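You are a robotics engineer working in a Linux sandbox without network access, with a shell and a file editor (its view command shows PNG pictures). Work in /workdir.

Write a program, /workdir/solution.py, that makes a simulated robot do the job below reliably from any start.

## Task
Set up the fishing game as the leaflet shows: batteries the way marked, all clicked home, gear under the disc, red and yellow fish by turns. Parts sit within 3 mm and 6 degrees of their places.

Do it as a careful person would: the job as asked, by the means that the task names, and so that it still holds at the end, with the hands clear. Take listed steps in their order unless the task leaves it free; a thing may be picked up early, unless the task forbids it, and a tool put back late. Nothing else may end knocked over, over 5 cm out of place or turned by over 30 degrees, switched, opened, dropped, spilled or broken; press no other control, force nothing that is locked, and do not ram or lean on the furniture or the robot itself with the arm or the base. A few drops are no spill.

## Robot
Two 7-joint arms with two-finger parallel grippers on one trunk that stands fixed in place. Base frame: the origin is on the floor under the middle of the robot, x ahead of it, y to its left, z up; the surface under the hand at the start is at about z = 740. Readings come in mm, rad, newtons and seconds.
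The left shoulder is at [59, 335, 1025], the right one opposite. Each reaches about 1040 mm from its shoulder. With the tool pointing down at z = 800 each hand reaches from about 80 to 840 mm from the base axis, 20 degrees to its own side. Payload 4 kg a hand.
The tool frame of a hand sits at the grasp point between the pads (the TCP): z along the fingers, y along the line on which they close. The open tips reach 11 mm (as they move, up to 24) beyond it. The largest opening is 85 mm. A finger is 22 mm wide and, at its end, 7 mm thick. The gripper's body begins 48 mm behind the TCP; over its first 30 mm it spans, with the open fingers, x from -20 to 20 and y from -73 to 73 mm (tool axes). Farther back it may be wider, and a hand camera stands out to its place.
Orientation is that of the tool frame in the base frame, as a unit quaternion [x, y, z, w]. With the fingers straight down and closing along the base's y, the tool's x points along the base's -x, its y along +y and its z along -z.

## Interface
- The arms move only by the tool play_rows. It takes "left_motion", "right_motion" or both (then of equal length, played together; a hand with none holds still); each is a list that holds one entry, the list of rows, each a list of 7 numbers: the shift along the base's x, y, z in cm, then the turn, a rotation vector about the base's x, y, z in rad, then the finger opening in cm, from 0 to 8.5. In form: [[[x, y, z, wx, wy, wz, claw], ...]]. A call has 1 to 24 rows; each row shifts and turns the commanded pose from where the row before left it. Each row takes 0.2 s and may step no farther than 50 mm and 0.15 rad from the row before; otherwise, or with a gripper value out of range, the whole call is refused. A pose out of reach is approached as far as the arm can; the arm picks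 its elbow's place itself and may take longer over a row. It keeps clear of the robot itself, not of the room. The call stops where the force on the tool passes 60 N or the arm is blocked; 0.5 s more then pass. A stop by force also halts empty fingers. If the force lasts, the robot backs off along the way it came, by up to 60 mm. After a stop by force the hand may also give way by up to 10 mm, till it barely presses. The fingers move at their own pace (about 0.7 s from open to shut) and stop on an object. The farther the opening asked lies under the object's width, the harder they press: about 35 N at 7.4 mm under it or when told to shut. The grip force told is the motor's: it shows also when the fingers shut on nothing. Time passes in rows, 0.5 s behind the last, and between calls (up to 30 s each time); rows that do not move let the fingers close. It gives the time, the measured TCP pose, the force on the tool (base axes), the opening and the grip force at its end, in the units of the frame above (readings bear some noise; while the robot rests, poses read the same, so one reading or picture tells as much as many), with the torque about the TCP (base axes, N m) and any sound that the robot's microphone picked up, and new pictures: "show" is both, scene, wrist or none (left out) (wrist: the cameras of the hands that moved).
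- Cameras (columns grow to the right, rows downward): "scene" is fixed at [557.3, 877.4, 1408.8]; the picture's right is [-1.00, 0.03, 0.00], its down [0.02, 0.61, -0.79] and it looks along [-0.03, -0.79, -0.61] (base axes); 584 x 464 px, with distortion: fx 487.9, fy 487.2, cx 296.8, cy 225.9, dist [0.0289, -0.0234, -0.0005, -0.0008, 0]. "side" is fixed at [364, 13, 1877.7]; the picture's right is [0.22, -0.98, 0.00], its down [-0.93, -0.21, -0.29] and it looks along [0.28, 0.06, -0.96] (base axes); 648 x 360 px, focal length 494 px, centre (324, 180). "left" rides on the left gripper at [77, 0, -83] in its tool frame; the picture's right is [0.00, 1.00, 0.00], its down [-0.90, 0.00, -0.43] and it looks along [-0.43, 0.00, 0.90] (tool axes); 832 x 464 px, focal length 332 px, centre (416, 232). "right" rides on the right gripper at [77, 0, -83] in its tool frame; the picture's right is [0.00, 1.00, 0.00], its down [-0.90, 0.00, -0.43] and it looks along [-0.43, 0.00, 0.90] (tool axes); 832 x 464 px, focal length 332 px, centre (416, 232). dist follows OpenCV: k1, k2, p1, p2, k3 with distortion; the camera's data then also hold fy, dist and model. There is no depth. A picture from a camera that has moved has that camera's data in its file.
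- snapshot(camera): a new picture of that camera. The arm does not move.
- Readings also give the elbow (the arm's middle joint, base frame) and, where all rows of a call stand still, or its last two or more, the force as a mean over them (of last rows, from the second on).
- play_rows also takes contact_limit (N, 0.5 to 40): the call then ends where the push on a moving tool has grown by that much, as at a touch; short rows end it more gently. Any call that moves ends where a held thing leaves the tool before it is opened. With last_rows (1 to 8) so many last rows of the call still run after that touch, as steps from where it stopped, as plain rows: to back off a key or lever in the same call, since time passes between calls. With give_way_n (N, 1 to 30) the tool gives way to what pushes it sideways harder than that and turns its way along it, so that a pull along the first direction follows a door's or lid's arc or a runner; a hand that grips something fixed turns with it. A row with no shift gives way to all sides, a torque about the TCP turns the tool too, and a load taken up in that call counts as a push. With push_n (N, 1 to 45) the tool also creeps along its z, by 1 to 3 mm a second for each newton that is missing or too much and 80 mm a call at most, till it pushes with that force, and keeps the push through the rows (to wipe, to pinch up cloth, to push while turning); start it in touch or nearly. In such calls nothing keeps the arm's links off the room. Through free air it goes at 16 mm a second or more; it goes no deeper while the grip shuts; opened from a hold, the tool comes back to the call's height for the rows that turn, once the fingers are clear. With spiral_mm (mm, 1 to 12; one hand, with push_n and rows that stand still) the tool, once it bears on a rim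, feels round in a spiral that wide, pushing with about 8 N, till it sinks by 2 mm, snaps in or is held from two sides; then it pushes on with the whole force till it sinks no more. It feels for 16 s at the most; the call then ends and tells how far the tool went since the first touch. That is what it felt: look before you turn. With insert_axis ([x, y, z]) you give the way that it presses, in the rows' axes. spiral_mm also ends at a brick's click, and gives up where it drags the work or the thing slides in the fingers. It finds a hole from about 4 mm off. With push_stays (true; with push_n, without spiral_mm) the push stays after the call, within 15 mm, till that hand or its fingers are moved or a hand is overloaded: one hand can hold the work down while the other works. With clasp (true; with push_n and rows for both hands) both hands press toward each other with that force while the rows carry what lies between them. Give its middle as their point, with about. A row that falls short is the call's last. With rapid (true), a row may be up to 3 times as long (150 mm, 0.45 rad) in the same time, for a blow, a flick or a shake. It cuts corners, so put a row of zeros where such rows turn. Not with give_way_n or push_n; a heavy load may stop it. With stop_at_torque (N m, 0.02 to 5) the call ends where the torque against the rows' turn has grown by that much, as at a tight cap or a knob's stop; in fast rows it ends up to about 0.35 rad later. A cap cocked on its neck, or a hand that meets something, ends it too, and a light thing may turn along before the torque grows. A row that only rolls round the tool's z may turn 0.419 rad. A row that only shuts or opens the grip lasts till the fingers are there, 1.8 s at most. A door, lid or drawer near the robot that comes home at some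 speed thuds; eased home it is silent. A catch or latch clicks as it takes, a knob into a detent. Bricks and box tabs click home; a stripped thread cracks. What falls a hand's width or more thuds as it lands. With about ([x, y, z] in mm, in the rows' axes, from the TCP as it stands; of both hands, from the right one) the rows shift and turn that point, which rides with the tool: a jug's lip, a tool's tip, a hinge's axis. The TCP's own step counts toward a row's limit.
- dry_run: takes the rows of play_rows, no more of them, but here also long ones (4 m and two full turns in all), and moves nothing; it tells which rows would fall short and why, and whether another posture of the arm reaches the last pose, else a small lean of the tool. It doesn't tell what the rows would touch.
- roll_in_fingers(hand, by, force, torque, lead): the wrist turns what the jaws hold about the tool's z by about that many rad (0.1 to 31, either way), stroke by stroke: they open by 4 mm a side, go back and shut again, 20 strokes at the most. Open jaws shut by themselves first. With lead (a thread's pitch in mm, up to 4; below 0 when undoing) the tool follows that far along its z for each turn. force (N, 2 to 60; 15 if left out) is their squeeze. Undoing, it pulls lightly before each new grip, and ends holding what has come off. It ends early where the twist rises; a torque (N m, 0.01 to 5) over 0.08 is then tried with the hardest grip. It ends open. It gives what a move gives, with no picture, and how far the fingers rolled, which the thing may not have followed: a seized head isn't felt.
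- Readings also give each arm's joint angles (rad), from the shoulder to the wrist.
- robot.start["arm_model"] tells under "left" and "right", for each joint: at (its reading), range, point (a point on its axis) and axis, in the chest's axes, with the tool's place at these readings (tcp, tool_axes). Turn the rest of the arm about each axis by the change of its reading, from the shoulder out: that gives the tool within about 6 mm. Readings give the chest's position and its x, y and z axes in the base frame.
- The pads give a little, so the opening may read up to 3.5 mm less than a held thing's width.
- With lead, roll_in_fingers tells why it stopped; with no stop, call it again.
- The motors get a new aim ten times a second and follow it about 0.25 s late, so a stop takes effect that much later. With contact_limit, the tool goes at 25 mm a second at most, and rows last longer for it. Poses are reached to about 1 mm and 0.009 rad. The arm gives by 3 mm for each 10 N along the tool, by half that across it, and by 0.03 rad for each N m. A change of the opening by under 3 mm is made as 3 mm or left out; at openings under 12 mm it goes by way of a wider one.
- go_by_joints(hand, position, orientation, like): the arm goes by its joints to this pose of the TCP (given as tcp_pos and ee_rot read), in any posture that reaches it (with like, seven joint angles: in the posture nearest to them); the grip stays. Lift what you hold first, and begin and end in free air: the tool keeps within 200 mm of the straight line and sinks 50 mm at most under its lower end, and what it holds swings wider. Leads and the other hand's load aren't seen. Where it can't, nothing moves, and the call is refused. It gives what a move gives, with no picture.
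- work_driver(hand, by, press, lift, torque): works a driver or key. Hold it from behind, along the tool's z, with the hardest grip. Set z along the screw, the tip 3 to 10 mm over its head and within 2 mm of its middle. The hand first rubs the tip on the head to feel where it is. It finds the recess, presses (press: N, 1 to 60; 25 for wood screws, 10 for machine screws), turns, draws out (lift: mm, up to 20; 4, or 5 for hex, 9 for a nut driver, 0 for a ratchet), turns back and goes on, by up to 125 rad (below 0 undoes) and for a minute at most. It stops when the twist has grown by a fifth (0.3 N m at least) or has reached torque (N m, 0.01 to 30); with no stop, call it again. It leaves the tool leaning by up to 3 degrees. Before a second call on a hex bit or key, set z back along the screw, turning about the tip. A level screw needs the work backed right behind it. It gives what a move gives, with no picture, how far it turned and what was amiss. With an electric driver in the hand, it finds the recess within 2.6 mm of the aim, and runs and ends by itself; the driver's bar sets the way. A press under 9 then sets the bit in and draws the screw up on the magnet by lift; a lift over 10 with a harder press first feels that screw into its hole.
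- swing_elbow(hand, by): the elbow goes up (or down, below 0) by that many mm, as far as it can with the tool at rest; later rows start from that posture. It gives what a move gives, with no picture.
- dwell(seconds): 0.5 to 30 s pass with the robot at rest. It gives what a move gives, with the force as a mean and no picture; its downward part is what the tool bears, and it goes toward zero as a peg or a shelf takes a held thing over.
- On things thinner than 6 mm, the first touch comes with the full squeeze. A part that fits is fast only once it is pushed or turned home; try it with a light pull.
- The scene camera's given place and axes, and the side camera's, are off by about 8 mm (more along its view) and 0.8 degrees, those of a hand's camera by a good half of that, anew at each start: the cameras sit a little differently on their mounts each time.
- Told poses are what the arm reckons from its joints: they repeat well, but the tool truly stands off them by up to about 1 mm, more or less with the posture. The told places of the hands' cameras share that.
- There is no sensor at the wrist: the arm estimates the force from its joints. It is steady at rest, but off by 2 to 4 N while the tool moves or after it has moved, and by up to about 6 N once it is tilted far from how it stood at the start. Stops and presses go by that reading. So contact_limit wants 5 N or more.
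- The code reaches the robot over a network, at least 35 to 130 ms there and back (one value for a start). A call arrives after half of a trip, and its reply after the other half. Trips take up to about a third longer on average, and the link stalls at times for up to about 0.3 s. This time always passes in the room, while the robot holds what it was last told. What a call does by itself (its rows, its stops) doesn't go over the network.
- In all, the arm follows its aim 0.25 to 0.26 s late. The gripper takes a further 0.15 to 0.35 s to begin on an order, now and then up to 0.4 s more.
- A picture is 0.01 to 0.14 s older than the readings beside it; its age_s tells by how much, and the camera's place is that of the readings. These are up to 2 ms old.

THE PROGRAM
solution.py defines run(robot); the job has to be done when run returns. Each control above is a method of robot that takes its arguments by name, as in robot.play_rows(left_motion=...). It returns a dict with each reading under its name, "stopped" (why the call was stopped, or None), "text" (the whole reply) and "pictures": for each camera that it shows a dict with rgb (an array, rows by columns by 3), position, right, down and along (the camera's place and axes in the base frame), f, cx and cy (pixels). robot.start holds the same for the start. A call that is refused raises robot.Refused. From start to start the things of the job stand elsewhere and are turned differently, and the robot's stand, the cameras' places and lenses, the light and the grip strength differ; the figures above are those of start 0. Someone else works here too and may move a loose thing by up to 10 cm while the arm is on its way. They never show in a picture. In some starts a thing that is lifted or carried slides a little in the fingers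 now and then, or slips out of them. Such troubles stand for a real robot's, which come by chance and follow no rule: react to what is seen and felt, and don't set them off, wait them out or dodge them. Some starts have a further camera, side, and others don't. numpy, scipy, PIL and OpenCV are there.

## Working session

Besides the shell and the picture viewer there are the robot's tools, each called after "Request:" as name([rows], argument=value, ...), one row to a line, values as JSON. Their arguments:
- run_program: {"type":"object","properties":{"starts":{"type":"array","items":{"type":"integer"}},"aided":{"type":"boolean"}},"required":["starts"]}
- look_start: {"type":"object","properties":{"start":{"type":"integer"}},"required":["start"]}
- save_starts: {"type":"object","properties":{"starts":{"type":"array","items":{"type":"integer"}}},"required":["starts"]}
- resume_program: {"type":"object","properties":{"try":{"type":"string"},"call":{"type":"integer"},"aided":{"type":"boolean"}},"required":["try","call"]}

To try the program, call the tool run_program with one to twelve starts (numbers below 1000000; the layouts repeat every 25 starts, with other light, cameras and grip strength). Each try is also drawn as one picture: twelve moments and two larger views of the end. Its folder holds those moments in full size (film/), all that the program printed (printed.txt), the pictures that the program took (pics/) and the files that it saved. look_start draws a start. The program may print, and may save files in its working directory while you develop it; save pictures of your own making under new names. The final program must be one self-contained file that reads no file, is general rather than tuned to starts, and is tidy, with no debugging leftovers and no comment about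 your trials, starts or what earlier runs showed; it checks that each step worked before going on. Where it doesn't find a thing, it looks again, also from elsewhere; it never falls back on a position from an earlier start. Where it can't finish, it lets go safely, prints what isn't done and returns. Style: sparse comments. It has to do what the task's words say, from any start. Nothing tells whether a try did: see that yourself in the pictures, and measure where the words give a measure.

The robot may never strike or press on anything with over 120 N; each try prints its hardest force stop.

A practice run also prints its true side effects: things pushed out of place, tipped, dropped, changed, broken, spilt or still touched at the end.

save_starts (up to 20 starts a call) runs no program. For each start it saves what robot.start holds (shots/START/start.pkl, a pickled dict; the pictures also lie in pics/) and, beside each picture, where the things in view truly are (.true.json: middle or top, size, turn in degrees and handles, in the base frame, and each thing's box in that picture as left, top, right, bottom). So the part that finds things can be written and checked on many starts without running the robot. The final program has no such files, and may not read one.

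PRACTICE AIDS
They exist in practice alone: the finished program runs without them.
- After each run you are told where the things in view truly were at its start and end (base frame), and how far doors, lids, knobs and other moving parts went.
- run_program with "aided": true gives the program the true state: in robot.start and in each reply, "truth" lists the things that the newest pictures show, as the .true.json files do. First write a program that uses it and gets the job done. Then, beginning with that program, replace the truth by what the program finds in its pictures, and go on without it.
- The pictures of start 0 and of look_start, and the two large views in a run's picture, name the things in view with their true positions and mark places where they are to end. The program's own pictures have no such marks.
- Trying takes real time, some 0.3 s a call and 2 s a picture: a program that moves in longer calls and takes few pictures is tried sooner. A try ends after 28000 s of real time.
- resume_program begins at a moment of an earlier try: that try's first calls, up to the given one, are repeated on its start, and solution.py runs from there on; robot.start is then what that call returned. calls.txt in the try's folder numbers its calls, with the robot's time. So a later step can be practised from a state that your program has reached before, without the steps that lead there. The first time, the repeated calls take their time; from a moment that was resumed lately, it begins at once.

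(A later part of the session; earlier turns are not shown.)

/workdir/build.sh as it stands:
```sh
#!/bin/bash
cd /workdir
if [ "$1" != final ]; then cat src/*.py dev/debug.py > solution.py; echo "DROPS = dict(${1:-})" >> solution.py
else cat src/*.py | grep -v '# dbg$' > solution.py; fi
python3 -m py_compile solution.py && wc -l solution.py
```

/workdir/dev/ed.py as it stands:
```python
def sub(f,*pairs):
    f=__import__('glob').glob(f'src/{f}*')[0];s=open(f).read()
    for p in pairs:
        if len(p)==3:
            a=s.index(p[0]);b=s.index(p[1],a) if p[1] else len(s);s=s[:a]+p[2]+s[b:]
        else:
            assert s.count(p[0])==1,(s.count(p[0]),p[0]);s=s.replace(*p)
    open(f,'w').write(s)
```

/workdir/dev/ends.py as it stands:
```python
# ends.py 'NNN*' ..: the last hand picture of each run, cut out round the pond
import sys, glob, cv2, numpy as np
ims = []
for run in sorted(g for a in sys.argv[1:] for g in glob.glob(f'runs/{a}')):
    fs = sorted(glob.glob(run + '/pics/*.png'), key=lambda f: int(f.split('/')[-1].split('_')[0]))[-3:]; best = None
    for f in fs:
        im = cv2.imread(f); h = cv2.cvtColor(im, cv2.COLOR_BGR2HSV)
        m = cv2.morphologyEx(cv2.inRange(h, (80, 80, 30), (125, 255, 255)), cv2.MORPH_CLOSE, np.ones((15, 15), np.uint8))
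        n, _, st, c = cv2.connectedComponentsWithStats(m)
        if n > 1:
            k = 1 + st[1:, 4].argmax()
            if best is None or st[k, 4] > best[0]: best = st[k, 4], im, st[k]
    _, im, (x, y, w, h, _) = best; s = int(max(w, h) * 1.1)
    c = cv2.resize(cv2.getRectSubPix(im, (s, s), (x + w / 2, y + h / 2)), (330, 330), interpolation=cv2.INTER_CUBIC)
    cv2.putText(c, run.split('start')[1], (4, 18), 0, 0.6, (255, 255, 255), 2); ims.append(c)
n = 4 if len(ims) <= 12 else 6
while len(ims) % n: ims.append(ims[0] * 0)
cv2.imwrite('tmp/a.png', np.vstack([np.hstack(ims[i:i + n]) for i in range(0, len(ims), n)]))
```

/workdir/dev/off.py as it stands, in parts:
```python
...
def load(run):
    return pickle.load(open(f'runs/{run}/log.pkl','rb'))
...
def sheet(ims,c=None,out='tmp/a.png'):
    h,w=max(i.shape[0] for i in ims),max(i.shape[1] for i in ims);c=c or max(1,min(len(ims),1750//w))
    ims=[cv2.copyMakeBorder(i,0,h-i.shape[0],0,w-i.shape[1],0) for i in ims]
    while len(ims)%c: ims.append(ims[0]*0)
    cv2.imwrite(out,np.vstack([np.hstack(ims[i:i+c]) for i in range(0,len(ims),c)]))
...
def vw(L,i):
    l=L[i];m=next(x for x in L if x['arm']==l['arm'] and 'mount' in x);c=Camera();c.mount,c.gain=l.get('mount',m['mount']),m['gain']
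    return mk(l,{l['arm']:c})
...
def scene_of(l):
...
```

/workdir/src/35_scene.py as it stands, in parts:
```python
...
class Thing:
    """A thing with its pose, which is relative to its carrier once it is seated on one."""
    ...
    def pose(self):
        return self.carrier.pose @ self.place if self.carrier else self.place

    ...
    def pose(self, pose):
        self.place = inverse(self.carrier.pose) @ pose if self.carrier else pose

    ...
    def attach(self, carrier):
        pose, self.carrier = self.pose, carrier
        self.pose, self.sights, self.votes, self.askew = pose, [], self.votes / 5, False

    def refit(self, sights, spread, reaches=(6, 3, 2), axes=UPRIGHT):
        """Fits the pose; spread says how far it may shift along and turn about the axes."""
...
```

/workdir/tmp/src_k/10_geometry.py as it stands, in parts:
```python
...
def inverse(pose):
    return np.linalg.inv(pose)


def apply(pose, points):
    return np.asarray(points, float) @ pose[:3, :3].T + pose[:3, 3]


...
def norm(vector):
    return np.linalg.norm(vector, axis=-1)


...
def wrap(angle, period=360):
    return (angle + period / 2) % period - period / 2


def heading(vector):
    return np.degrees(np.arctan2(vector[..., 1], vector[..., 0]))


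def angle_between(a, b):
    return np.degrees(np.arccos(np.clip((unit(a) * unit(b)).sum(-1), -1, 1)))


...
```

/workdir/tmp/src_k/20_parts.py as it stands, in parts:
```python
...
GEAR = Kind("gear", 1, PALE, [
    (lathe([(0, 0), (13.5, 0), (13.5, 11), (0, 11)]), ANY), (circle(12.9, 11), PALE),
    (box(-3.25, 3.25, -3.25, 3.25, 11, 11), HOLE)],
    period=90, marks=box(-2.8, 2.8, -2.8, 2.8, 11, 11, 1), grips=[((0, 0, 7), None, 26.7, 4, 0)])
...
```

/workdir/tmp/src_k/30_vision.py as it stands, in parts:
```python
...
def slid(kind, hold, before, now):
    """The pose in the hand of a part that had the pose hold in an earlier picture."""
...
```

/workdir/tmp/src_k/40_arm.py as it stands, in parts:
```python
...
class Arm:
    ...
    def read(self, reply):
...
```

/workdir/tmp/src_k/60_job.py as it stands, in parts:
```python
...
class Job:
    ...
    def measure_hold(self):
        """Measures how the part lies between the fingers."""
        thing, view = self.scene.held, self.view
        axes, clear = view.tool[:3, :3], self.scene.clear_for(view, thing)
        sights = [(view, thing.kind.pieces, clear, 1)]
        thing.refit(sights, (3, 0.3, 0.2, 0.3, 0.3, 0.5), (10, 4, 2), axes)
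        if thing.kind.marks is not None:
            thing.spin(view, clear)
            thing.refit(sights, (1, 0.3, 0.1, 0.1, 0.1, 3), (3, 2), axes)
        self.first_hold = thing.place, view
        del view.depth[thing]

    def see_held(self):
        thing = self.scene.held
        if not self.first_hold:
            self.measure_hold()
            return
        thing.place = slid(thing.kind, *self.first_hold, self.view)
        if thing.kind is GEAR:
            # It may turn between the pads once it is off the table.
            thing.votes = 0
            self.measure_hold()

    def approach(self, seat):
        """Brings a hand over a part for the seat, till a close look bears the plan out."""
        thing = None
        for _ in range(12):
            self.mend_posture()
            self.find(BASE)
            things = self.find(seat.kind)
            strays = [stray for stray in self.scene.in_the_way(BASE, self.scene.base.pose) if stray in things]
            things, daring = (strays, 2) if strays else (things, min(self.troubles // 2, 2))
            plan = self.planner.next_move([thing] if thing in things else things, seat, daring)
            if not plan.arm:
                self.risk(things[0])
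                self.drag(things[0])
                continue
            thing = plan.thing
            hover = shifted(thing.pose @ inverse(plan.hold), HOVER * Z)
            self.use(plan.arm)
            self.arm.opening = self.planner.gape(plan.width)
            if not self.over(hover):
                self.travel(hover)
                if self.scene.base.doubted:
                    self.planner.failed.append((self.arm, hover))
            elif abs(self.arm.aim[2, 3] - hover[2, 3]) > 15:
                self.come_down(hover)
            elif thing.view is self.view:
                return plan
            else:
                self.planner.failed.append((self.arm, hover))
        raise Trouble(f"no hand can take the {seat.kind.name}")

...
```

View /workdir/tmp/a.png

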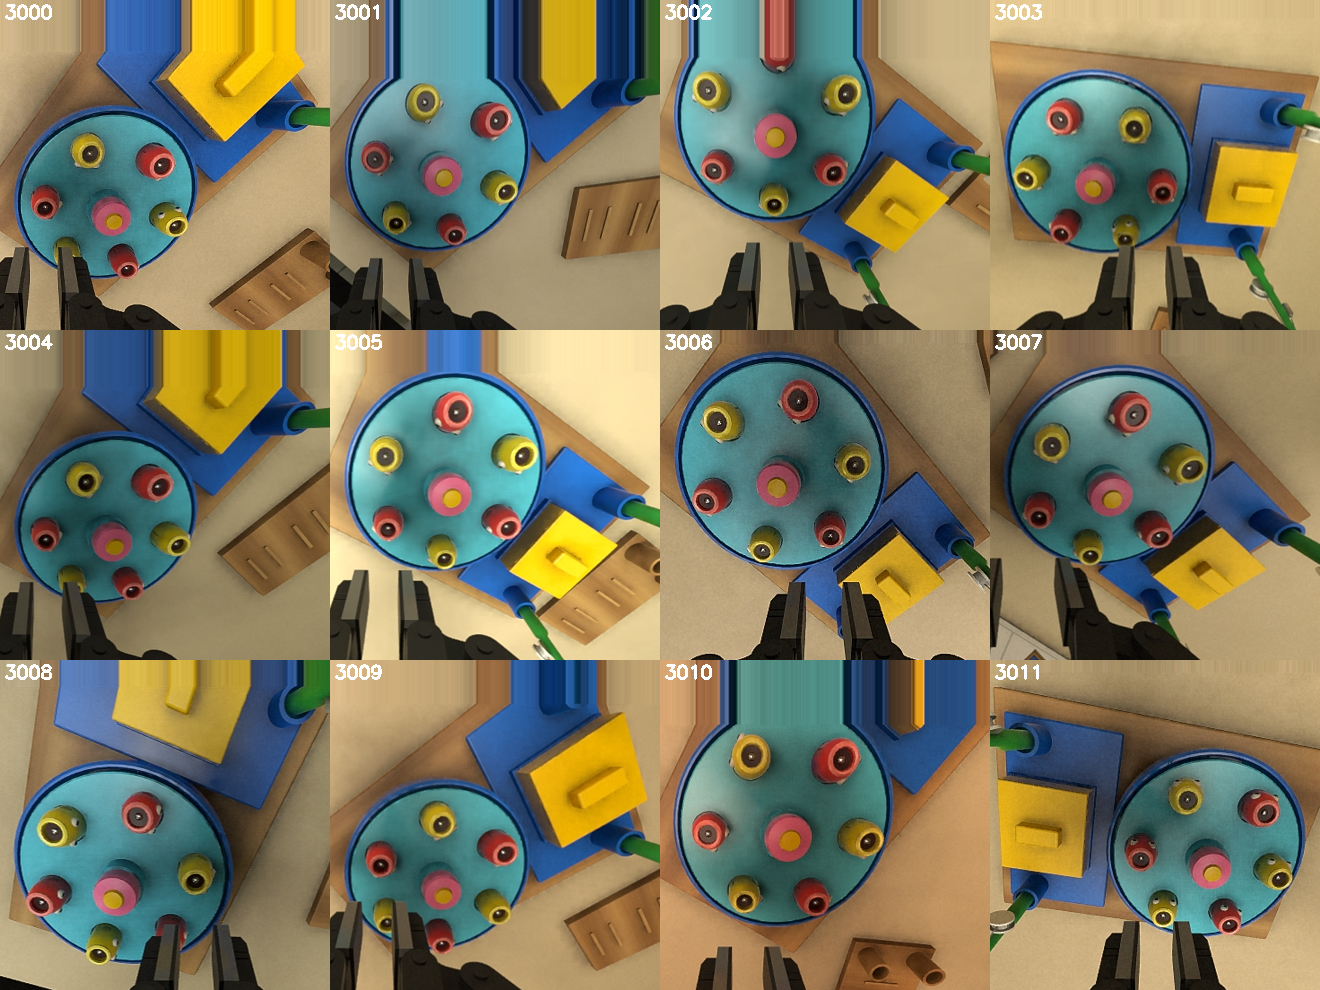

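```bash
cd /workdir && grep -l "fish" runs/02[67]*/printed.txt; python3 dev/ends.py $(grep -l "fish" runs/02[67]*/printed.txt | cut -d/ -f2); ./build.sh
```

```text
runs/026_start1012/printed.txt
runs/026_start1016/printed.txt
runs/027_start2000/printed.txt
runs/027_start2001/printed.txt
runs/027_start2021/printed.txt
runs/027_start2022/printed.txt
2206 solution.py
```

View /workdir/tmp/a.png

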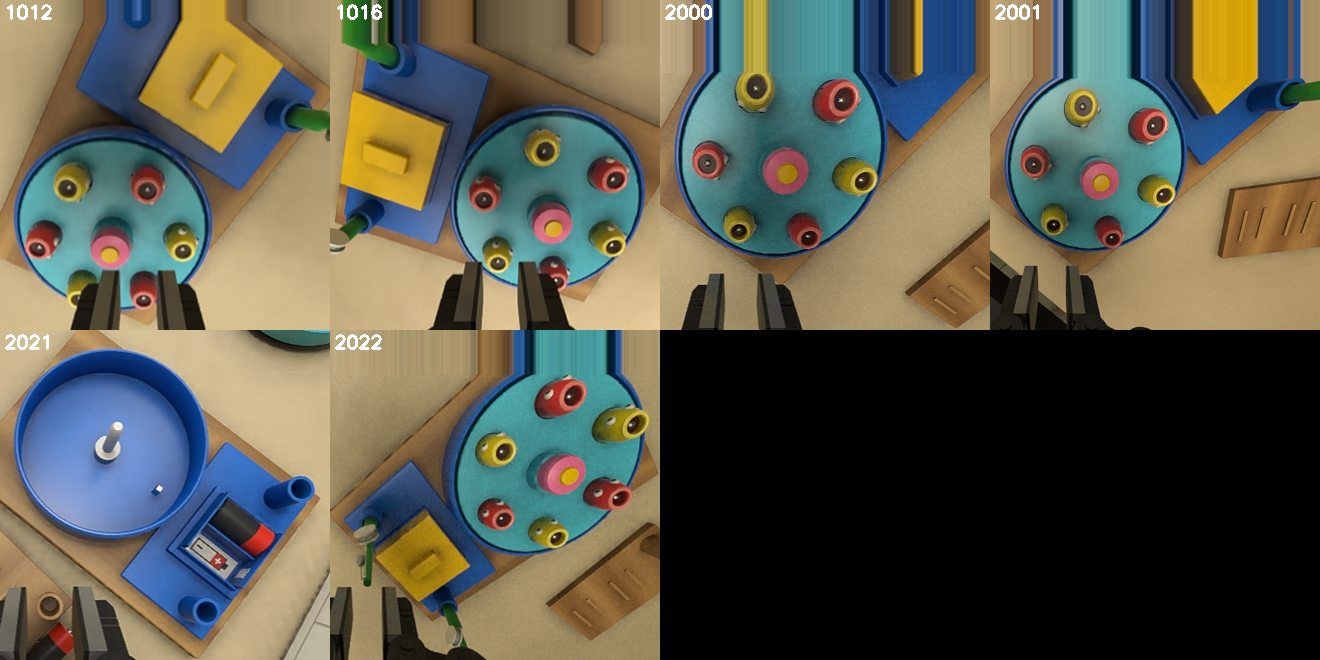

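Request:
run_program(starts=[3001,3003,3011], aided=true)

```text
start 3001: the program ran to its end; ended at 870 s after 387 calls; force stops 0; side effects: none; picture: runs/038_start3001/film.png
truly, at the start (base frame, mm): fishing game base middle [425.0, -30.0, 776.0], turned 4.0 degrees; drive gear middle [779.0, -278.0, 745.0], turned 59.0 degrees; pond disc middle [498.0, 216.0, 760.0], turned -18.0 degrees; red toy fish middle [728.0, 116.0, 760.0], turned 31.0 degrees; yellow toy fish middle [724.0, 200.0, 760.0], turned -73.0 degrees; red toy fish middle [799.0, 157.0, 760.0], turned -180.0 degrees; yellow toy fish middle [592.0, 365.0, 760.0], turned 138.0 degrees; red toy fish middle [564.0, 455.0, 760.0], turned 88.0 degrees; yellow toy fish middle [696.0, 297.0, 760.0], turned -164.0 degrees; toy fishing rod middle [579.0, -243.0, 820.0], turned -124.0 degrees; toy fishing rod middle [547.0, -289.0, 820.0], turned -124.0 degrees; round battery middle [714.0, -66.0, 753.0], turned -11.0 degrees; round battery middle [775.0, -173.0, 753.0], turned -87.0 degrees; battery cover middle [854.0, -407.0, 758.0], turned 171.0 degrees; hub cap middle [589.0, -391.0, 749.0], turned -54.0 degrees; parts holder middle [520.0, -237.0, 760.0], turned -124.0 degrees
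truly, at the end (base frame, mm): fishing game base middle [425.0, -30.0, 776.0], turned 4.0 degrees; drive gear middle [441.0, -29.0, 765.0], turned 93.0 degrees; pond disc middle [383.0, -33.0, 783.0], turned 4.0 degrees; red toy fish middle [359.0, -82.0, 795.0], turned 6.0 degrees; yellow toy fish middle [406.0, 15.0, 795.0], turned 6.0 degrees; red toy fish middle [352.0, 11.0, 795.0], turned 3.0 degrees; yellow toy fish middle [328.0, -37.0, 795.0], turned 16.0 degrees; red toy fish middle [436.0, -29.0, 795.0], turned 2.0 degrees; yellow toy fish middle [414.0, -78.0, 795.0], turned 7.0 degrees; toy fishing rod middle [533.0, -89.0, 830.0], turned 6.0 degrees; toy fishing rod middle [523.0, 38.0, 830.0], turned -4.0 degrees; round battery middle [513.0, -9.0, 773.0], turned 5.0 degrees; round battery middle [515.0, -39.0, 773.0], turned 5.0 degrees; battery cover middle [514.0, -24.0, 786.0], turned -176.0 degrees; hub cap middle [383.0, -34.0, 814.0], turned -50.0 degrees; parts holder middle [520.0, -237.0, 760.0], turned -124.0 degrees
Trying again: the battery has slipped out of the fingers.
Trying again: the red fish has slipped out of the fingers.

start 3003: the program ran to its end; ended at 828 s after 349 calls; force stops 0; side effects: none; picture: runs/038_start3003/film.png
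truly, at the start (base frame, mm): fishing game base middle [465.0, -192.0, 776.0], turned 14.0 degrees; drive gear middle [662.0, -123.0, 745.0], turned 75.0 degrees; pond disc middle [404.0, 84.0, 760.0], turned -156.0 degrees; red toy fish middle [777.0, -76.0, 760.0], turned 116.0 degrees; yellow toy fish middle [719.0, 29.0, 760.0], turned -134.0 degrees; red toy fish middle [787.0, 176.0, 760.0], turned 96.0 degrees; yellow toy fish middle [433.0, 234.0, 760.0], turned -54.0 degrees; red toy fish middle [506.0, 241.0, 760.0], turned -47.0 degrees; yellow toy fish middle [721.0, 259.0, 760.0], turned -48.0 degrees; toy fishing rod middle [665.0, -374.0, 820.0], turned -85.0 degrees; toy fishing rod middle [670.0, -430.0, 820.0], turned -85.0 degrees; round battery middle [727.0, -253.0, 753.0], turned -26.0 degrees; round battery middle [650.0, -12.0, 753.0], turned -52.0 degrees; battery cover middle [677.0, -514.0, 758.0], turned -95.0 degrees; hub cap middle [901.0, -389.0, 749.0], turned 128.0 degrees; parts holder middle [616.0, -406.0, 760.0], turned -85.0 degrees
truly, at the end (base frame, mm): fishing game base middle [465.0, -192.0, 776.0], turned 14.0 degrees; drive gear middle [481.0, -188.0, 765.0], turned 103.0 degrees; pond disc middle [425.0, -202.0, 783.0], turned -166.0 degrees; red toy fish middle [387.0, -163.0, 795.0], turned 13.0 degrees; yellow toy fish middle [462.0, -241.0, 795.0], turned 14.0 degrees; red toy fish middle [410.0, -254.0, 795.0], turned -62.0 degrees; yellow toy fish middle [373.0, -215.0, 795.0], turned 14.0 degrees; red toy fish middle [477.0, -189.0, 795.0], turned 7.0 degrees; yellow toy fish middle [440.0, -150.0, 795.0], turned 20.0 degrees; toy fishing rod middle [553.0, -106.0, 830.0], turned 53.0 degrees; toy fishing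 rod middle [582.0, -231.0, 830.0], turned 9.0 degrees; round battery middle [549.0, -155.0, 773.0], turned 14.0 degrees; round battery middle [556.0, -184.0, 773.0], turned 13.0 degrees; battery cover middle [553.0, -170.0, 786.0], turned 14.0 degrees; hub cap middle [425.0, -202.0, 814.0], turned 57.0 degrees; parts holder middle [616.0, -406.0, 760.0], turned -85.0 degrees
Trying again: the red fish has slipped out of the fingers.
Trying again: no hand can take the red fish.

start 3011: the program ran to its end; ended at 766 s after 331 calls; force stops 0; side effects: none; picture: runs/038_start3011/film.png
truly, at the start (base frame, mm): fishing game base middle [594.0, -54.0, 776.0], turned 18.0 degrees; drive gear middle [500.0, -327.0, 745.0], turned 139.0 degrees; pond disc middle [539.0, 192.0, 760.0], turned -89.0 degrees; red toy fish middle [700.0, 119.0, 760.0], turned 143.0 degrees; yellow toy fish middle [688.0, 223.0, 760.0], turned 108.0 degrees; red toy fish middle [676.0, 335.0, 760.0], turned 44.0 degrees; yellow toy fish middle [479.0, 321.0, 760.0], turned 152.0 degrees; red toy fish middle [602.0, 384.0, 760.0], turned -68.0 degrees; yellow toy fish middle [750.0, 339.0, 760.0], turned -99.0 degrees; toy fishing rod middle [669.0, -244.0, 820.0], turned -91.0 degrees; toy fishing rod middle [668.0, -300.0, 820.0], turned -91.0 degrees; round battery middle [442.0, -243.0, 753.0], turned -172.0 degrees; round battery middle [708.0, -363.0, 753.0], turned -106.0 degrees; battery cover middle [530.0, -418.0, 758.0], turned 71.0 degrees; hub cap middle [646.0, -429.0, 749.0], turned 30.0 degrees; parts holder middle [617.0, -271.0, 760.0], turned -91.0 degrees
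truly, at the end (base frame, mm): fishing game base middle [594.0, -54.0, 776.0], turned 18.0 degrees; drive gear middle [609.0, -49.0, 765.0], turned 108.0 degrees; pond disc middle [554.0, -67.0, 783.0], turned -102.0 degrees; red toy fish middle [514.0, -32.0, 795.0], turned 36.0 degrees; yellow toy fish middle [566.0, -15.0, 795.0], turned 19.0 degrees; red toy fish middle [606.0, -50.0, 795.0], turned 20.0 degrees; yellow toy fish middle [503.0, -84.0, 795.0], turned 17.0 degrees; red toy fish middle [543.0, -120.0, 795.0], turned 19.0 degrees; yellow toy fish middle [594.0, -104.0, 795.0], turned 22.0 degrees; toy fishing rod middle [714.0, -84.0, 830.0], turned 25.0 degrees; toy fishing rod middle [673.0, 36.0, 830.0], turned -6.0 degrees; round battery middle [675.0, -12.0, 773.0], turned 18.0 degrees; round battery middle [684.0, -40.0, 773.0], turned 18.0 degrees; battery cover middle [679.0, -26.0, 786.0], turned 18.0 degrees; hub cap middle [554.0, -68.0, 814.0], turned 34.0 degrees; parts holder middle [617.0, -271.0, 760.0], turned -91.0 degrees
Trying again: the gear cannot be lined up as it is held.
```

```bash
cd /workdir && grep -B14 -A4 "no hand can take" runs/038_start3003/out.txt | cut -c1-235; echo; grep -B9 -A3 "cannot be lined" runs/038_start3011/out.txt | cut -c1-220
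```

```text
482s p76 c214  in_place True red fish [1, 0]
482s p76 c214 DONE red fish cpu 3
482s p76 c214   plan red fish 13.3 (2.8s) left w 24 [793.2 198.1 771.6] yaw 27 tilt 20 -> TABLE [528.5   0.7 771.6] yaw 45 tilt 20 | thing [774.6 188.5 751.4] yaw 27 tilt 88 TRUE d[ 5.4 21.7 -7.9] yaw 96.0 tilt 0
500s p77 c220   plan red fish 22.6 (2.7s) left w 40 [786.3 208.2 767. ] yaw 117 tilt 55 -> TABLE [538.7  10.3 764.1] yaw -135 tilt 35 | thing [774.6 188.5 751.4] yaw 27 tilt 88 TRUE d[ 5.4 21.7 -7.9] yaw 96.0 tilt 0
513s p78 c225   plan red fish 22.1 (2.8s) left w 40 [786.3 208.2 767. ] yaw 117 tilt 55 -> TABLE [538.7  10.3 764.1] yaw -135 tilt 35 | thing [774.6 188.5 751.4] yaw 27 tilt 88 TRUE d[ 5.4 21.7 -7.9] yaw 96.0 tilt 0
513s p78 c225   plan red fish 25.1 (2.8s) left w 40 [786.3 208.2 767. ] yaw 117 tilt 55 -> TABLE [538.7  10.3 764.1] yaw -135 tilt 35 | thing [774.6 188.5 751.4] yaw 27 tilt 88 TRUE d[ 5.4 21.7 -7.9] yaw 96.0 tilt 0
513s p78 c225   plan red fish 28.1 (2.8s) left w 40 [786.3 208.2 767. ] yaw 117 tilt 55 -> TABLE [538.7  10.3 764.1] yaw -135 tilt 35 | thing [774.6 188.5 751.4] yaw 27 tilt 88 TRUE d[ 5.4 21.7 -7.9] yaw 96.0 tilt 0
513s p78 c225   plan red fish 31.1 (2.9s) left w 40 [786.3 208.2 767. ] yaw 117 tilt 55 -> TABLE [538.7  10.3 764.1] yaw -135 tilt 35 | thing [774.6 188.5 751.4] yaw 27 tilt 88 TRUE d[ 5.4 21.7 -7.9] yaw 96.0 tilt 0
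513s p78 c225   plan red fish 34.1 (2.7s) left w 40 [786.3 208.2 767. ] yaw 117 tilt 55 -> TABLE [538.7  10.3 764.1] yaw -135 tilt 35 | thing [774.6 188.5 751.4] yaw 27 tilt 88 TRUE d[ 5.4 21.7 -7.9] yaw 96.0 tilt 0
513s p78 c225   plan red fish 37.1 (2.6s) left w 40 [786.3 208.2 767. ] yaw 117 tilt 55 -> TABLE [538.7  10.3 764.1] yaw -135 tilt 35 | thing [774.6 188.5 751.4] yaw 27 tilt 88 TRUE d[ 5.4 21.7 -7.9] yaw 96.0 tilt 0
513s p78 c225   plan red fish 40.1 (2.6s) left w 40 [786.3 208.2 767. ] yaw 117 tilt 55 -> TABLE [538.7  10.3 764.1] yaw -135 tilt 35 | thing [774.6 188.5 751.4] yaw 27 tilt 88 TRUE d[ 5.4 21.7 -7.9] yaw 96.0 tilt 0
513s p78 c225   plan red fish 43.1 (2.7s) left w 40 [786.3 208.2 767. ] yaw 117 tilt 55 -> TABLE [538.7  10.3 764.1] yaw -135 tilt 35 | thing [774.6 188.5 751.4] yaw 27 tilt 88 TRUE d[ 5.4 21.7 -7.9] yaw 96.0 tilt 0
513s p78 c225   plan red fish 46.1 (2.7s) left w 40 [786.3 208.2 767. ] yaw 117 tilt 55 -> TABLE [538.7  10.3 764.1] yaw -135 tilt 35 | thing [774.6 188.5 751.4] yaw 27 tilt 88 TRUE d[ 5.4 21.7 -7.9] yaw 96.0 tilt 0
513s p78 c225   plan red fish 49.1 (2.6s) left w 40 [786.3 208.2 767. ] yaw 117 tilt 55 -> TABLE [538.7  10.3 764.1] yaw -135 tilt 35 | thing [774.6 188.5 751.4] yaw 27 tilt 88 TRUE d[ 5.4 21.7 -7.9] yaw 96.0 tilt 0
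513s p78 c225 TROUBLE in approach no hand can take the red fish [786.8 208.9 832.2] yaw 117 tilt 55 w 52.8
547s p79 c228    scene -rod[ 668. -374.  820.] -rod[ 672. -430.  820.] -red fish[790. 180. 752.] +red fish[786. 175. 760.]t0
547s p79 c228   plan red fish 6.4 (1.3s) left w 24 [785.4 178.2 783.4] yaw 110 tilt 20 -> TABLE [527.3   3.  783.4] yaw 100 tilt 20 | thing [786.5 175.3 740. ] yaw 95 tilt 0 TRUE d[-0.5 -0.7 -0. ] yaw 96.0 tilt 0
551s p80 c229    scene -red fish[792. 198. 752.]
551s p80 c229   plan red fish 3.6 (0.1s) right w 24 [778.2 172.3 781.7] yaw 22 tilt 40 -> seat [ 402.8 -249.4  816.7] yaw -62 tilt 40 | thing [786.1 175.5 740. ] yaw 97 tilt 0 TRUE d[-0.9 -0.5 -0. ] yaw 96.0 tilt 0

243s p31 c103    TEXT heard: snap
245s p32 c105  press True short 1.2 TRUE d[ 2.6 -1.6  0.3] yaw 18.0 tilt 0
245s p32 c105 DONE cover cpu 3
245s p32 c105   plan gear 1.7 (0.2s) right w 26.7 [ 501.5 -329.6  766.9] yaw -131 tilt 0 -> seat [611.2 -50.6 787.1] yaw -162 tilt 0 | thing [ 501.5 -329.6  740. ] yaw -41 tilt 0 TRUE d[ 1.5 -2.6  0.5] yaw 139.0 tilt 0
250s p33 c107   plan gear 1.2 (0.1s) right w 26.7 [ 501.2 -329.   766.9] yaw -131 tilt 0 -> seat [611.2 -50.6 787.1] yaw -162 tilt 0 | thing [ 501.2 -329.   740. ] yaw -41 tilt 0 TRUE d[ 1.2 -2.   0.5] yaw 139.0 tilt 0
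254s p34 c109   plan gear 1.3 (0.1s) right w 26.7 [ 501.4 -329.3  766.9] yaw -131 tilt 0 -> seat [611.2 -50.6 787.1] yaw -162 tilt 0 | thing [ 501.4 -329.3  740. ] yaw -41 tilt 0 TRUE d[ 1.4 -2.3  0.5] yaw 139.0 tilt 0
262s p36 c113    held [ 500.7 -329.7  740. ] yaw -41 tilt 0 TRUE d[ 0.7 -2.7  0.5] yaw 139.0 tilt 0
263s p36 c114  took w 26.5
268s p37 c115    held [610.4 -50.4 816.1] yaw -55 tilt 0 TRUE d[  0.4  -1.4 -15.4] yaw 96.0 tilt 0
268s p37 c115 TROUBLE in line_up the gear cannot be lined up as it is held [612.1 -49.5 857.5] yaw -162 tilt 0 w 26.5
272s p38 c116    held [468.6  59.1 806.6] yaw -37 tilt 0 TRUE d[  0.6  -0.9 -14.9] yaw 97.0 tilt 0
276s p39 c118    held [469.2  59.2 753.7] yaw -58 tilt 0 TRUE d[  1.2  -0.8 -14.8] yaw 98.0 tilt 0
276s p39 c118   lined 0.0 [103.0, 0.87] [555.4 -69.  740.6] yaw 18 tilt 0 TRUE d[ 1.3 -1.8  1.1] yaw 18.0 tilt 0
```

```bash
cd /workdir && cat dev/gearyaw.py; for r in runs/02[89]* runs/03*; do [ -f $r/out.txt ] && awk -v r=${r#runs/} '/plan gear/{g=1} /DONE gear/{g=0} g&&/ held /&&/TRUE/{s=$0; sub(/.*TRUE d\[ */,"",s); sub(/\].*/,"",s); split(s,a," "); if (a[3]>1.6||a[3]<-1.6||a[1]^2+a[2]^2>7) print r, $2, s}' $r/out.txt; done; grep -n "red fish" runs/038_start3003/out.txt | grep scene | cut -c1-200
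```

```text
import sys, glob, re, numpy as np, pickle, os
w = lambda a, p=90: (a + p / 2) % p - p / 2
for pat in sys.argv[1:]:
  out = []
  for f in sorted(glob.glob(f'runs/{pat}/calls.pkl')):
    try: S, C = pickle.load(open(f, 'rb'))
    except Exception: continue
    seq = []
    for n, k, r in C:
        t = {x['name']: x for x in r.get('truth') or []}
        if 'drive gear' in t and 'fishing game base' in t and abs(t['drive gear']['centre'][2] - 765) < 1.5:
            seq.append(round(w(t['drive gear']['yaw'] - t['fishing game base']['yaw'])))
    if seq: out.append(f"{f.split('/')[1].replace('_start', ':')} {seq[0]}>{seq[-1]}")
  print(' | '.join(out))
034_start700 p80 -2.8  -0.4 -15.3
034_start700 p81 -3.   -0.4 -16.2
034_start700 p82 1.   -0.9 -15.5
038_start3011 p36 0.7 -2.7  0.5
038_start3011 p37 0.4  -1.4 -15.4
038_start3011 p38 0.6  -0.9 -14.9
038_start3011 p39 1.2  -0.8 -14.8
3:77s p9 c36    scene +base[ 465. -192.  776.]t0 +disc[404.  84. 760.]t0 +holder[ 617. -407.  760.]t0 +battery[650. -11. 753.]t90 +red fish[777. -77. 760.]t0 +red fish[796. 178. 752.]t88 +red fish[506
20:138s p18 c58    scene +red fish[789. 182. 752.]t88
85:370s p58 c166    scene +red fish[505. 185. 760.]t0
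123:547s p79 c228    scene -rod[ 668. -374.  820.] -rod[ 672. -430.  820.] -red fish[790. 180. 752.] +red fish[786. 175. 760.]t0
125:551s p80 c229    scene -red fish[792. 198. 752.]
```

```bash
cd /workdir && export OMP_NUM_THREADS=1 && cat > tmp/g6.py <<'EOF'
exec(open('dev/off.py').read())
R = []
for run in sorted(g[5:] for g in glob.glob('runs/0[23]*') if glob.glob(g + '/log.pkl')):
    try: L = load(run)
    except Exception: continue
    seq = []
    for i, l in enumerate(L):
        G = [P for n, P in l.get('things', []) if n == 'gear']; T = [t for t in l.get('truth') or [] if t['name'] == 'drive gear']
        if G and T and 24 < l['w'] < 29 and norm(apply(inverse(l['tool']), T[0]['centre']) - (0, 0, 21)) < 12: seq.append((i, l, G[0], T[0]))
        else:
            if len(seq) > 1: R.append((run, seq))
            seq = []
pickle.dump(R, open('tmp/gearholds.pkl', 'wb')); print(len(R))
EOF
timeout 570 python3 tmp/g6.py
```

```text
89
```

```bash
cd /workdir && export OMP_NUM_THREADS=1 && cat > tmp/g7.py <<'EOF'
exec(open('dev/off.py').read())
R = pickle.load(open('tmp/gearholds.pkl', 'rb')); E = []
class A: pass
for run, seq in R:
    i, l, P, T = seq[0]; job = Job.__new__(Job); arm = A(); arm.pose = l['tool']
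    if norm(apply(P, GEAR.middle) - T['centre']) > 4: continue
    th = Thing(GEAR, P); th.attach(arm); job.first_hold = th.place, vw([l], 0); p0 = th.place.copy(); t0 = apply(inverse(l['tool']), T['centre'])
    for i, l, P, T in seq[1:]:
        arm.pose = l['tool']; sc = job.scene = scene_of(l); sc.things = [t for t in sc.things if t.kind is not GEAR] + [th]; sc.held = th
        job.view = vw([l], 0); job.see_held()
        d = l['tool'][:3, :3].T @ (th.middle - T['centre']); dy = wrap(heading(th.pose[:, 0]) - T['yaw'], 90); E.append([*d, dy])
        true = apply(inverse(l['tool']), T['centre']) - t0; est = apply(th.place, GEAR.middle) - apply(p0, GEAR.middle)
        if norm(true) > 2.5 or norm(est) > 1.5 or abs(dy) > 4 or angle_between(th.place[:3, 2], p0[:3, 2]) > 1.5: print(run, i, 'true', true.round(1), T['tilt'], 'est', est.round(1), round(angle_between(th.pose[:3, 2], Z)), 'dyaw', round(dy, 1))
print(len(E), np.std(E, 0), np.abs(E).max(0))
EOF
timeout 570 python3 tmp/g7.py
```

```text
022_start401 42 true [ 0.3 -0.5 -1.1] 0 est [-1.1  0.5 15. ] 0 dyaw -18.8
022_start401 43 true [ 0.5 -0.2 -0.7] 0 est [-1.1  0.  15. ] 0 dyaw -2.2
024_start511 144 true [-0.9  0.4 -0.5] 147 est [ 1.6 -0.1  0. ] 0 dyaw -24.7
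025_start608 35 true [-0.6 -0.6 -0.4] 0 est [-0.7  0.1  0. ] 0 dyaw -4.9
025_start622 61 true [0.4 0.2 1.2] 0 est [-0.  -0.2  0.1] 0 dyaw 5.0
031_start711 65 true [0.7 2.2 1.2] 0 est [-0.  -0.1  0. ] 0 dyaw -1.8
034_start700 80 true [ 0.8 -0.   0.2] 0 est [-1.5 -0.3 15. ] 0 dyaw -38.2
034_start700 81 true [ 1.2  0.1 -0.7] 0 est [-1.3 -0.3 15. ] 0 dyaw -37.8
034_start700 82 true [ 0.7 -0.1  0. ] 0 est [ 2.1  0.  15. ] 0 dyaw -33.3
038_start3011 37 true [-2.6  1.1 -0.9] 0 est [-1.1  0.2 15. ] 0 dyaw 29.1
038_start3011 38 true [-3.2  1.6 -0.4] 0 est [-1.4  0.3 15. ] 0 dyaw -44.1
038_start3011 39 true [-3.2  1.3 -0.3] 0 est [-0.7  0.1 15. ] 0 dyaw 23.9
199 [0.87 0.58 3.06 6.56] [ 6.06  2.24 16.65 44.13]
```

```bash
cd /workdir && export OMP_NUM_THREADS=1 && cat > tmp/g8.py <<'EOF'
exec(open('dev/off.py').read())
R = pickle.load(open('tmp/gearholds.pkl', 'rb')); ims = []
for run, seq in R:
    if (run, seq[1][0]) in (('022_start401', 42), ('034_start700', 80), ('038_start3011', 37)):
        for i, l, P, T in seq[:3]:
            v = vw([l], 0); im = cv2.resize(v.raw[240:370, 335:495, ::-1], None, fx=2.5, fy=2.5, interpolation=cv2.INTER_CUBIC)
            cv2.putText(im, f"{run[-4:]} {i} {wrap(T['yaw'] - heading(l['tool'][:, 0]), 90):.0f}", (4, 18), 0, .6, (0, 0, 255), 2); ims.append(im)
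sheet(ims, 3)
EOF
python3 tmp/g8.py
```

```text
(no output)
```

View /workdir/tmp/a.png

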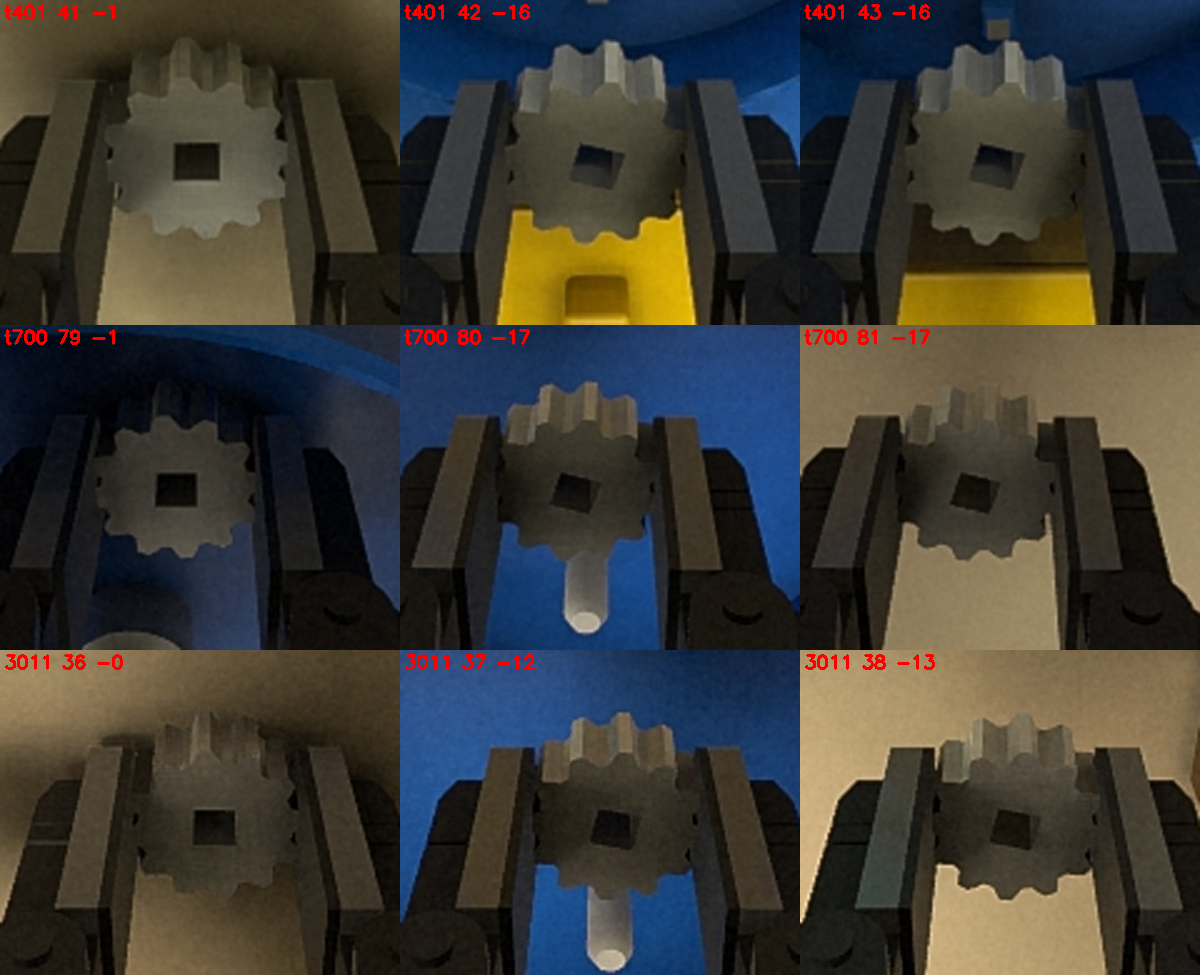

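```bash
cd /workdir && export OMP_NUM_THREADS=1 && for r in runs/02[4-9]* runs/03*; do [ -f $r/out.txt ] && awk -v r=${r#runs/} '/  plan /{k=$5" "$6} / held /&&/TRUE/{s=$0; sub(/.*TRUE d\[ */,"",s); t=s; sub(/\].*/,"",s); split(s,a," "); if ((a[3]>3||a[3]<-3||/SLID/) && last!=r k) {last=r k; u=""; if (/SLID/) {u=$0; sub(/.*SLID/,"",u); sub(/\] \[[^\]]*\] yaw.*/,"",u); sub(/ \[[ 0-9.-]*\] yaw.*/,"",u)} print r, $2, k, "| err", s, "|", u}}' $r/out.txt; done | cut -c1-130 | head -50
cat > tmp/e.py <<'EOF'
exec(open('dev/ed.py').read())
sub('60',('''        thing.refit(sights, (3, 0.3, 0.2, 0.3, 0.3, 0.5), (10, 4, 2), axes)
''','''        play = (0.7, 0.3, 3) if self.first_hold else (3, 0.3, 0.2)
        thing.refit(sights, (*play, 0.3, 0.3, 0.5), (10, 4, 2), axes)
'''),
('''        if not self.first_hold:
            self.measure_hold()''','''    def approach''','''        if not self.first_hold:
            self.measure_hold()
        elif thing.kind is GEAR:
            # It may turn between the pads once it is off the table.
            thing.votes = 0
            self.measure_hold()
        else:
            thing.place = slid(thing.kind, *self.first_hold, self.view)

'''))
EOF
python3 tmp/e.py; timeout 250 python3 tmp/g7.py; sed 's/p0 = th.place.copy();/p0 = th.place.copy(); th.place = shifted(th.place, -5 * Z);/' tmp/g7.py > tmp/g9.py; timeout 250 python3 tmp/g9.py | tail -12
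```

```text
024_start418 p149 red fish | err 0.4 -1.3 -4.1 | 
024_start418 p231 rod 5.1 | err -0.2 -2.  -3.9 | 
024_start502 p47 disc 0.0 | err 0.4  0.4 -1.  |  [0. 0. 4.] 0.0
024_start502 p156 rod 5.3 | err 0.5 0.9 1.2 |  [1.4 0.  1.4] 0.0
024_start504 p50 cover inf | err 0.9 -2.3 -9.8 | 
024_start506 p85 red fish | err 0.2 0.4 0.1 |  [-0.  0.  3.] 0.0
024_start507 p34 battery 7.4 | err -0.1 -0.6 -0.2 |  [-0.2  0.   0.3] -5.0
024_start507 p221 rod 5.5 | err -0.2 -1.9 -3.8 | 
024_start511 p37 cover 0.4 | err -1.1  0.1 -0.5 |  [-0.7  0.   3.9] 0.0
024_start511 p271 rod 14.7 | err -0.7  1.   3.6 | 
024_start516 p90 cover 0.1 | err 0.3 -0.8  0.  |  [0.  0.  2.5] 0.0
024_start516 p269 rod 5.9 | err 0.2  0.9 -3.7 | 
025_start603 p15 battery 0.1 | err -1.1 -0.1  0.1 |  [0.  0.  3.5] 0.0
025_start603 p36 cover 0.4 | err -0.  -0.4 -0.1 |  [0.3 0.  2. ] 0.0
025_start603 p45 gear 1.3 | err -0.1  0.1  3.4 |  [-0.  0. -4.] 0.0
025_start617 p50 hub cap | err -0.5 -0.5 -0.  |  [ 0.   0.  -3.5] 0.0
025_start621 p78 yellow fish | err -1.  -0.2  0.  |  [-0.  0.  4.] 0.0
028_start2021 p53 disc 0.0 | err -1.2 -0.2 -1.1 |  [0. 0. 2.] 0.0
030_start2021 p93 rod 0.5 | err 0.3 2.  0.5 |  [0.3 0.  1.5] 0.0
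031_start708 p100 red fish | err 0.3 -0.1  6.8 | 
031_start711 p30 battery 5.6 | err -1.3 -0.7 -0.1 |  [0.9 0.  2.3] 0.0
031_start717 p22 battery 0.5 | err 8.7 -2.5 27.7 |  [-0.1  0.  -5.5] 0.0
031_start719 p134 yellow fish | err 0.2  0.5 -0.3 |  [-0.  0. -1.] 0.0
031_start721 p165 yellow fish | err 1.3  0.2 -5.7 | 
031_start721 p263 rod 4.7 | err -0.9  1.  -3.6 | 
031_start722 p142 disc 0.1 | err 1.1 -0.3 -0.4 |  [-1.3 -0.  -0.1] -5.0
031_start722 p169 disc 0.2 | err -0.3 -1.3 -0.7 |  [-0.8  0.  -0. ] -3.0
031_start722 p190 disc 0.0 | err 0.7  1.  -0.5 |  [-1.6  0.  -0.1] -6.0
031_start722 p203 disc 0.2 | err 0.7 -0.9 -0.3 |  [-2.3  0.  -0.2] -9.0
031_start722 p247 disc 0.4 | err 0.7 -0.2 -0.7 |  [-1.9  0.   0.5] -7.0
031_start722 p316 disc 0.5 | err 0.6 -0.8  0.8 |  [-2.6  0.  -1.1] -10.0
031_start722 p359 disc 0.0 | err 0.6 -0.1  0.6 |  [-2.   0.  -0.2] -8.0
031_start722 p381 disc 0.6 | err 0.7 -0.5 -0.  |  [-3.4  0.   0.6] -12.0
031_start722 p409 disc 0.4 | err 0.1 -0.9 -0.3 |  [-1.1  0.   0.3] -4.0
034_start700 p54 cover 11.2 | err -0.3  0.6  1.2 |  [-1.6  0.   1.1] 0.0
034_start700 p80 gear 1.4 | err -2.8  -0.4 -15.3 | 
034_start700 p184 rod 1.0 | err -0.5  2.8  1.4 |  [1.7 0.  0.8] 2.0
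034_start704 p59 disc 0.4 | err -1.9  2.   6.6 | 
034_start709 p30 battery 0.1 | err -1.6  0.6 -0.1 |  [-0.  0.  1.] 0.0
034_start709 p86 red fish | err 0.8 0.2 0.5 |  [0.  0.  1.5] 0.0
034_start710 p138 yellow fish | err 0.4 0.3 5.4 | 
034_start710 p237 rod 11.0 | err -1.1  0.3 -1.4 |  [0.4 0.  1.1] 3.0
034_start712 p90 red fish | err -0.8 -0.3 -0.4 |  [-0.3  0.   1.5] 0.0
036_start710 p18 yellow fish | err 1.  0.  0.1 |  [0.  0.  5.5] 0.0
038_start3001 p31 battery 1.0 | err -1.  -0.5 -0.7 |  [-0.  0. -1.] 0.0
038_start3011 p37 gear 1.3 | err 0.4  -1.4 -15.4 | 
021_start328 73 true [ 0.7 -0.2  0.6] 0 est [-1.3 -0.   1.2] 0 dyaw -0.4
021_start328 74 true [0.  0.1 0. ] 0 est [-1.8 -0.   1.7] 0 dyaw 0.1
021_start328 75 true [ 0.7 -0.1  0.2] 0 est [-1.9  0.   1.9] 1 dyaw -1.2
021_start328 76 true [0.3 0.2 0.4] 1 est [-2.   0.   1.9] 0 dyaw 1.0
021_start328 77 true [ 0.4 -0.1  0.8] 1 est [-2.2  0.1  2.2] 0 dyaw -1.2
021_start328 78 true [ 0.5 -0.2  0.6] 1 est [-2.4  0.1  2.5] 0 dyaw 1.0
021_start328 79 true [0.6 0.  0.6] 1 est [-2.6  0.   2.7] 1 dyaw -0.1
021_start328 80 true [ 0.6 -0.4  0.3] 1 est [-2.7  0.   2.9] 1 dyaw -0.4
021_start328 81 true [0.5 0.  0.6] 1 est [-3.   0.   3.2] 0 dyaw -0.5
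021_start328 82 true [ 0.4 -0.4  0.6] 1 est [-3.2  0.   3.5] 1 dyaw -0.4
022_start408 43 true [ 0.8 -1.2  0.1] 0 est [-1.1  0.   1.6] 0 dyaw 1.1
022_start408 44 true [0.2 0.5 0.4] 0 est [-1.2  0.   1.8] 0 dyaw -0.1
022_start408 45 true [ 1.   0.4 -0. ] 0 est [-1.5  0.   2.2] 0 dyaw 0.3
022_start408 46 true [ 0.3  0.6 -0.1] 0 est [-1.6  0.   2.4] 0 dyaw 0.3
024_start418 65 true [0.8 0.3 0.8] 1 est [-1.2  0.2  1.7] 0 dyaw -1.6
024_start511 144 true [-0.9  0.4 -0.5] 147 est [-0.5  0.2  1.4] 0 dyaw -9.2
025_start600 55 true [ 0.2 -0.2  0.8] 0 est [-0.1 -0.  -1.7] 0 dyaw -1.2
025_start608 35 true [-0.6 -0.6 -0.4] 0 est [-0.5  0.3 -0. ] 0 dyaw -8.8
025_start622 61 true [0.4 0.2 1.2] 0 est [-0.8  0.   1.1] 0 dyaw 4.2
031_start711 65 true [0.7 2.2 1.2] 0 est [-0.3 -0.1  0.4] 0 dyaw -2.1
031_start713 51 true [ 0.8 -0.2  0.9] 180 est [-1.  -0.2  1.3] 0 dyaw 0.1
034_start714 68 true [-1.1 -0.5  1.1] 0 est [-1.1  0.1  1.3] 0 dyaw -1.9
038_start3011 37 true [-2.6  1.1 -0.9] 0 est [-0.2  0.2 -0.1] 0 dyaw 2.9
038_start3011 38 true [-3.2  1.6 -0.4] 0 est [-0.3  0.1  0. ] 0 dyaw -3.9
038_start3011 39 true [-3.2  1.3 -0.3] 0 est [-0.3  0.1  0. ] 0 dyaw -2.5
199 [0.88 0.57 0.79 1.53] [3.92 2.28 3.45 9.23]
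022_start408 45 true [ 1.   0.4 -0. ] 0 est [-0.9 -0.   1.4] 0 dyaw 0.1
022_start408 46 true [ 0.3  0.6 -0.1] 0 est [-1.   0.   1.6] 0 dyaw 0.2
024_start511 143 true [-0.1  0.  -0.6] 147 est [-0.1  0.2 -4. ] 0 dyaw -9.3
024_start511 144 true [-0.9  0.4 -0.5] 147 est [ 0.4  0.7 -5.8] 0 dyaw 35.2
024_start516 109 true [-1.   0.5  0.5] 0 est [ 0.1  0.  -1.8] 0 dyaw 0.6
025_start600 55 true [ 0.2 -0.2  0.8] 0 est [ 0.  -0.1 -1.8] 0 dyaw -1.2
025_start622 61 true [0.4 0.2 1.2] 0 est [-0.3 -0.1  0.4] 0 dyaw 4.8
031_start711 65 true [0.7 2.2 1.2] 0 est [ 0.  -0.1 -0. ] 0 dyaw -2.1
038_start3011 37 true [-2.6  1.1 -0.9] 0 est [ 0.2  0.1 -0.8] 0 dyaw -1.9
038_start3011 38 true [-3.2  1.6 -0.4] 0 est [ 0.2  0.1 -0.6] 0 dyaw -3.1
038_start3011 39 true [-3.2  1.3 -0.3] 0 est [ 0.4  0.1 -0.8] 0 dyaw -1.4
199 [0.87 0.57 0.86 2.86] [ 4.85  2.25  5.18 35.22]
```

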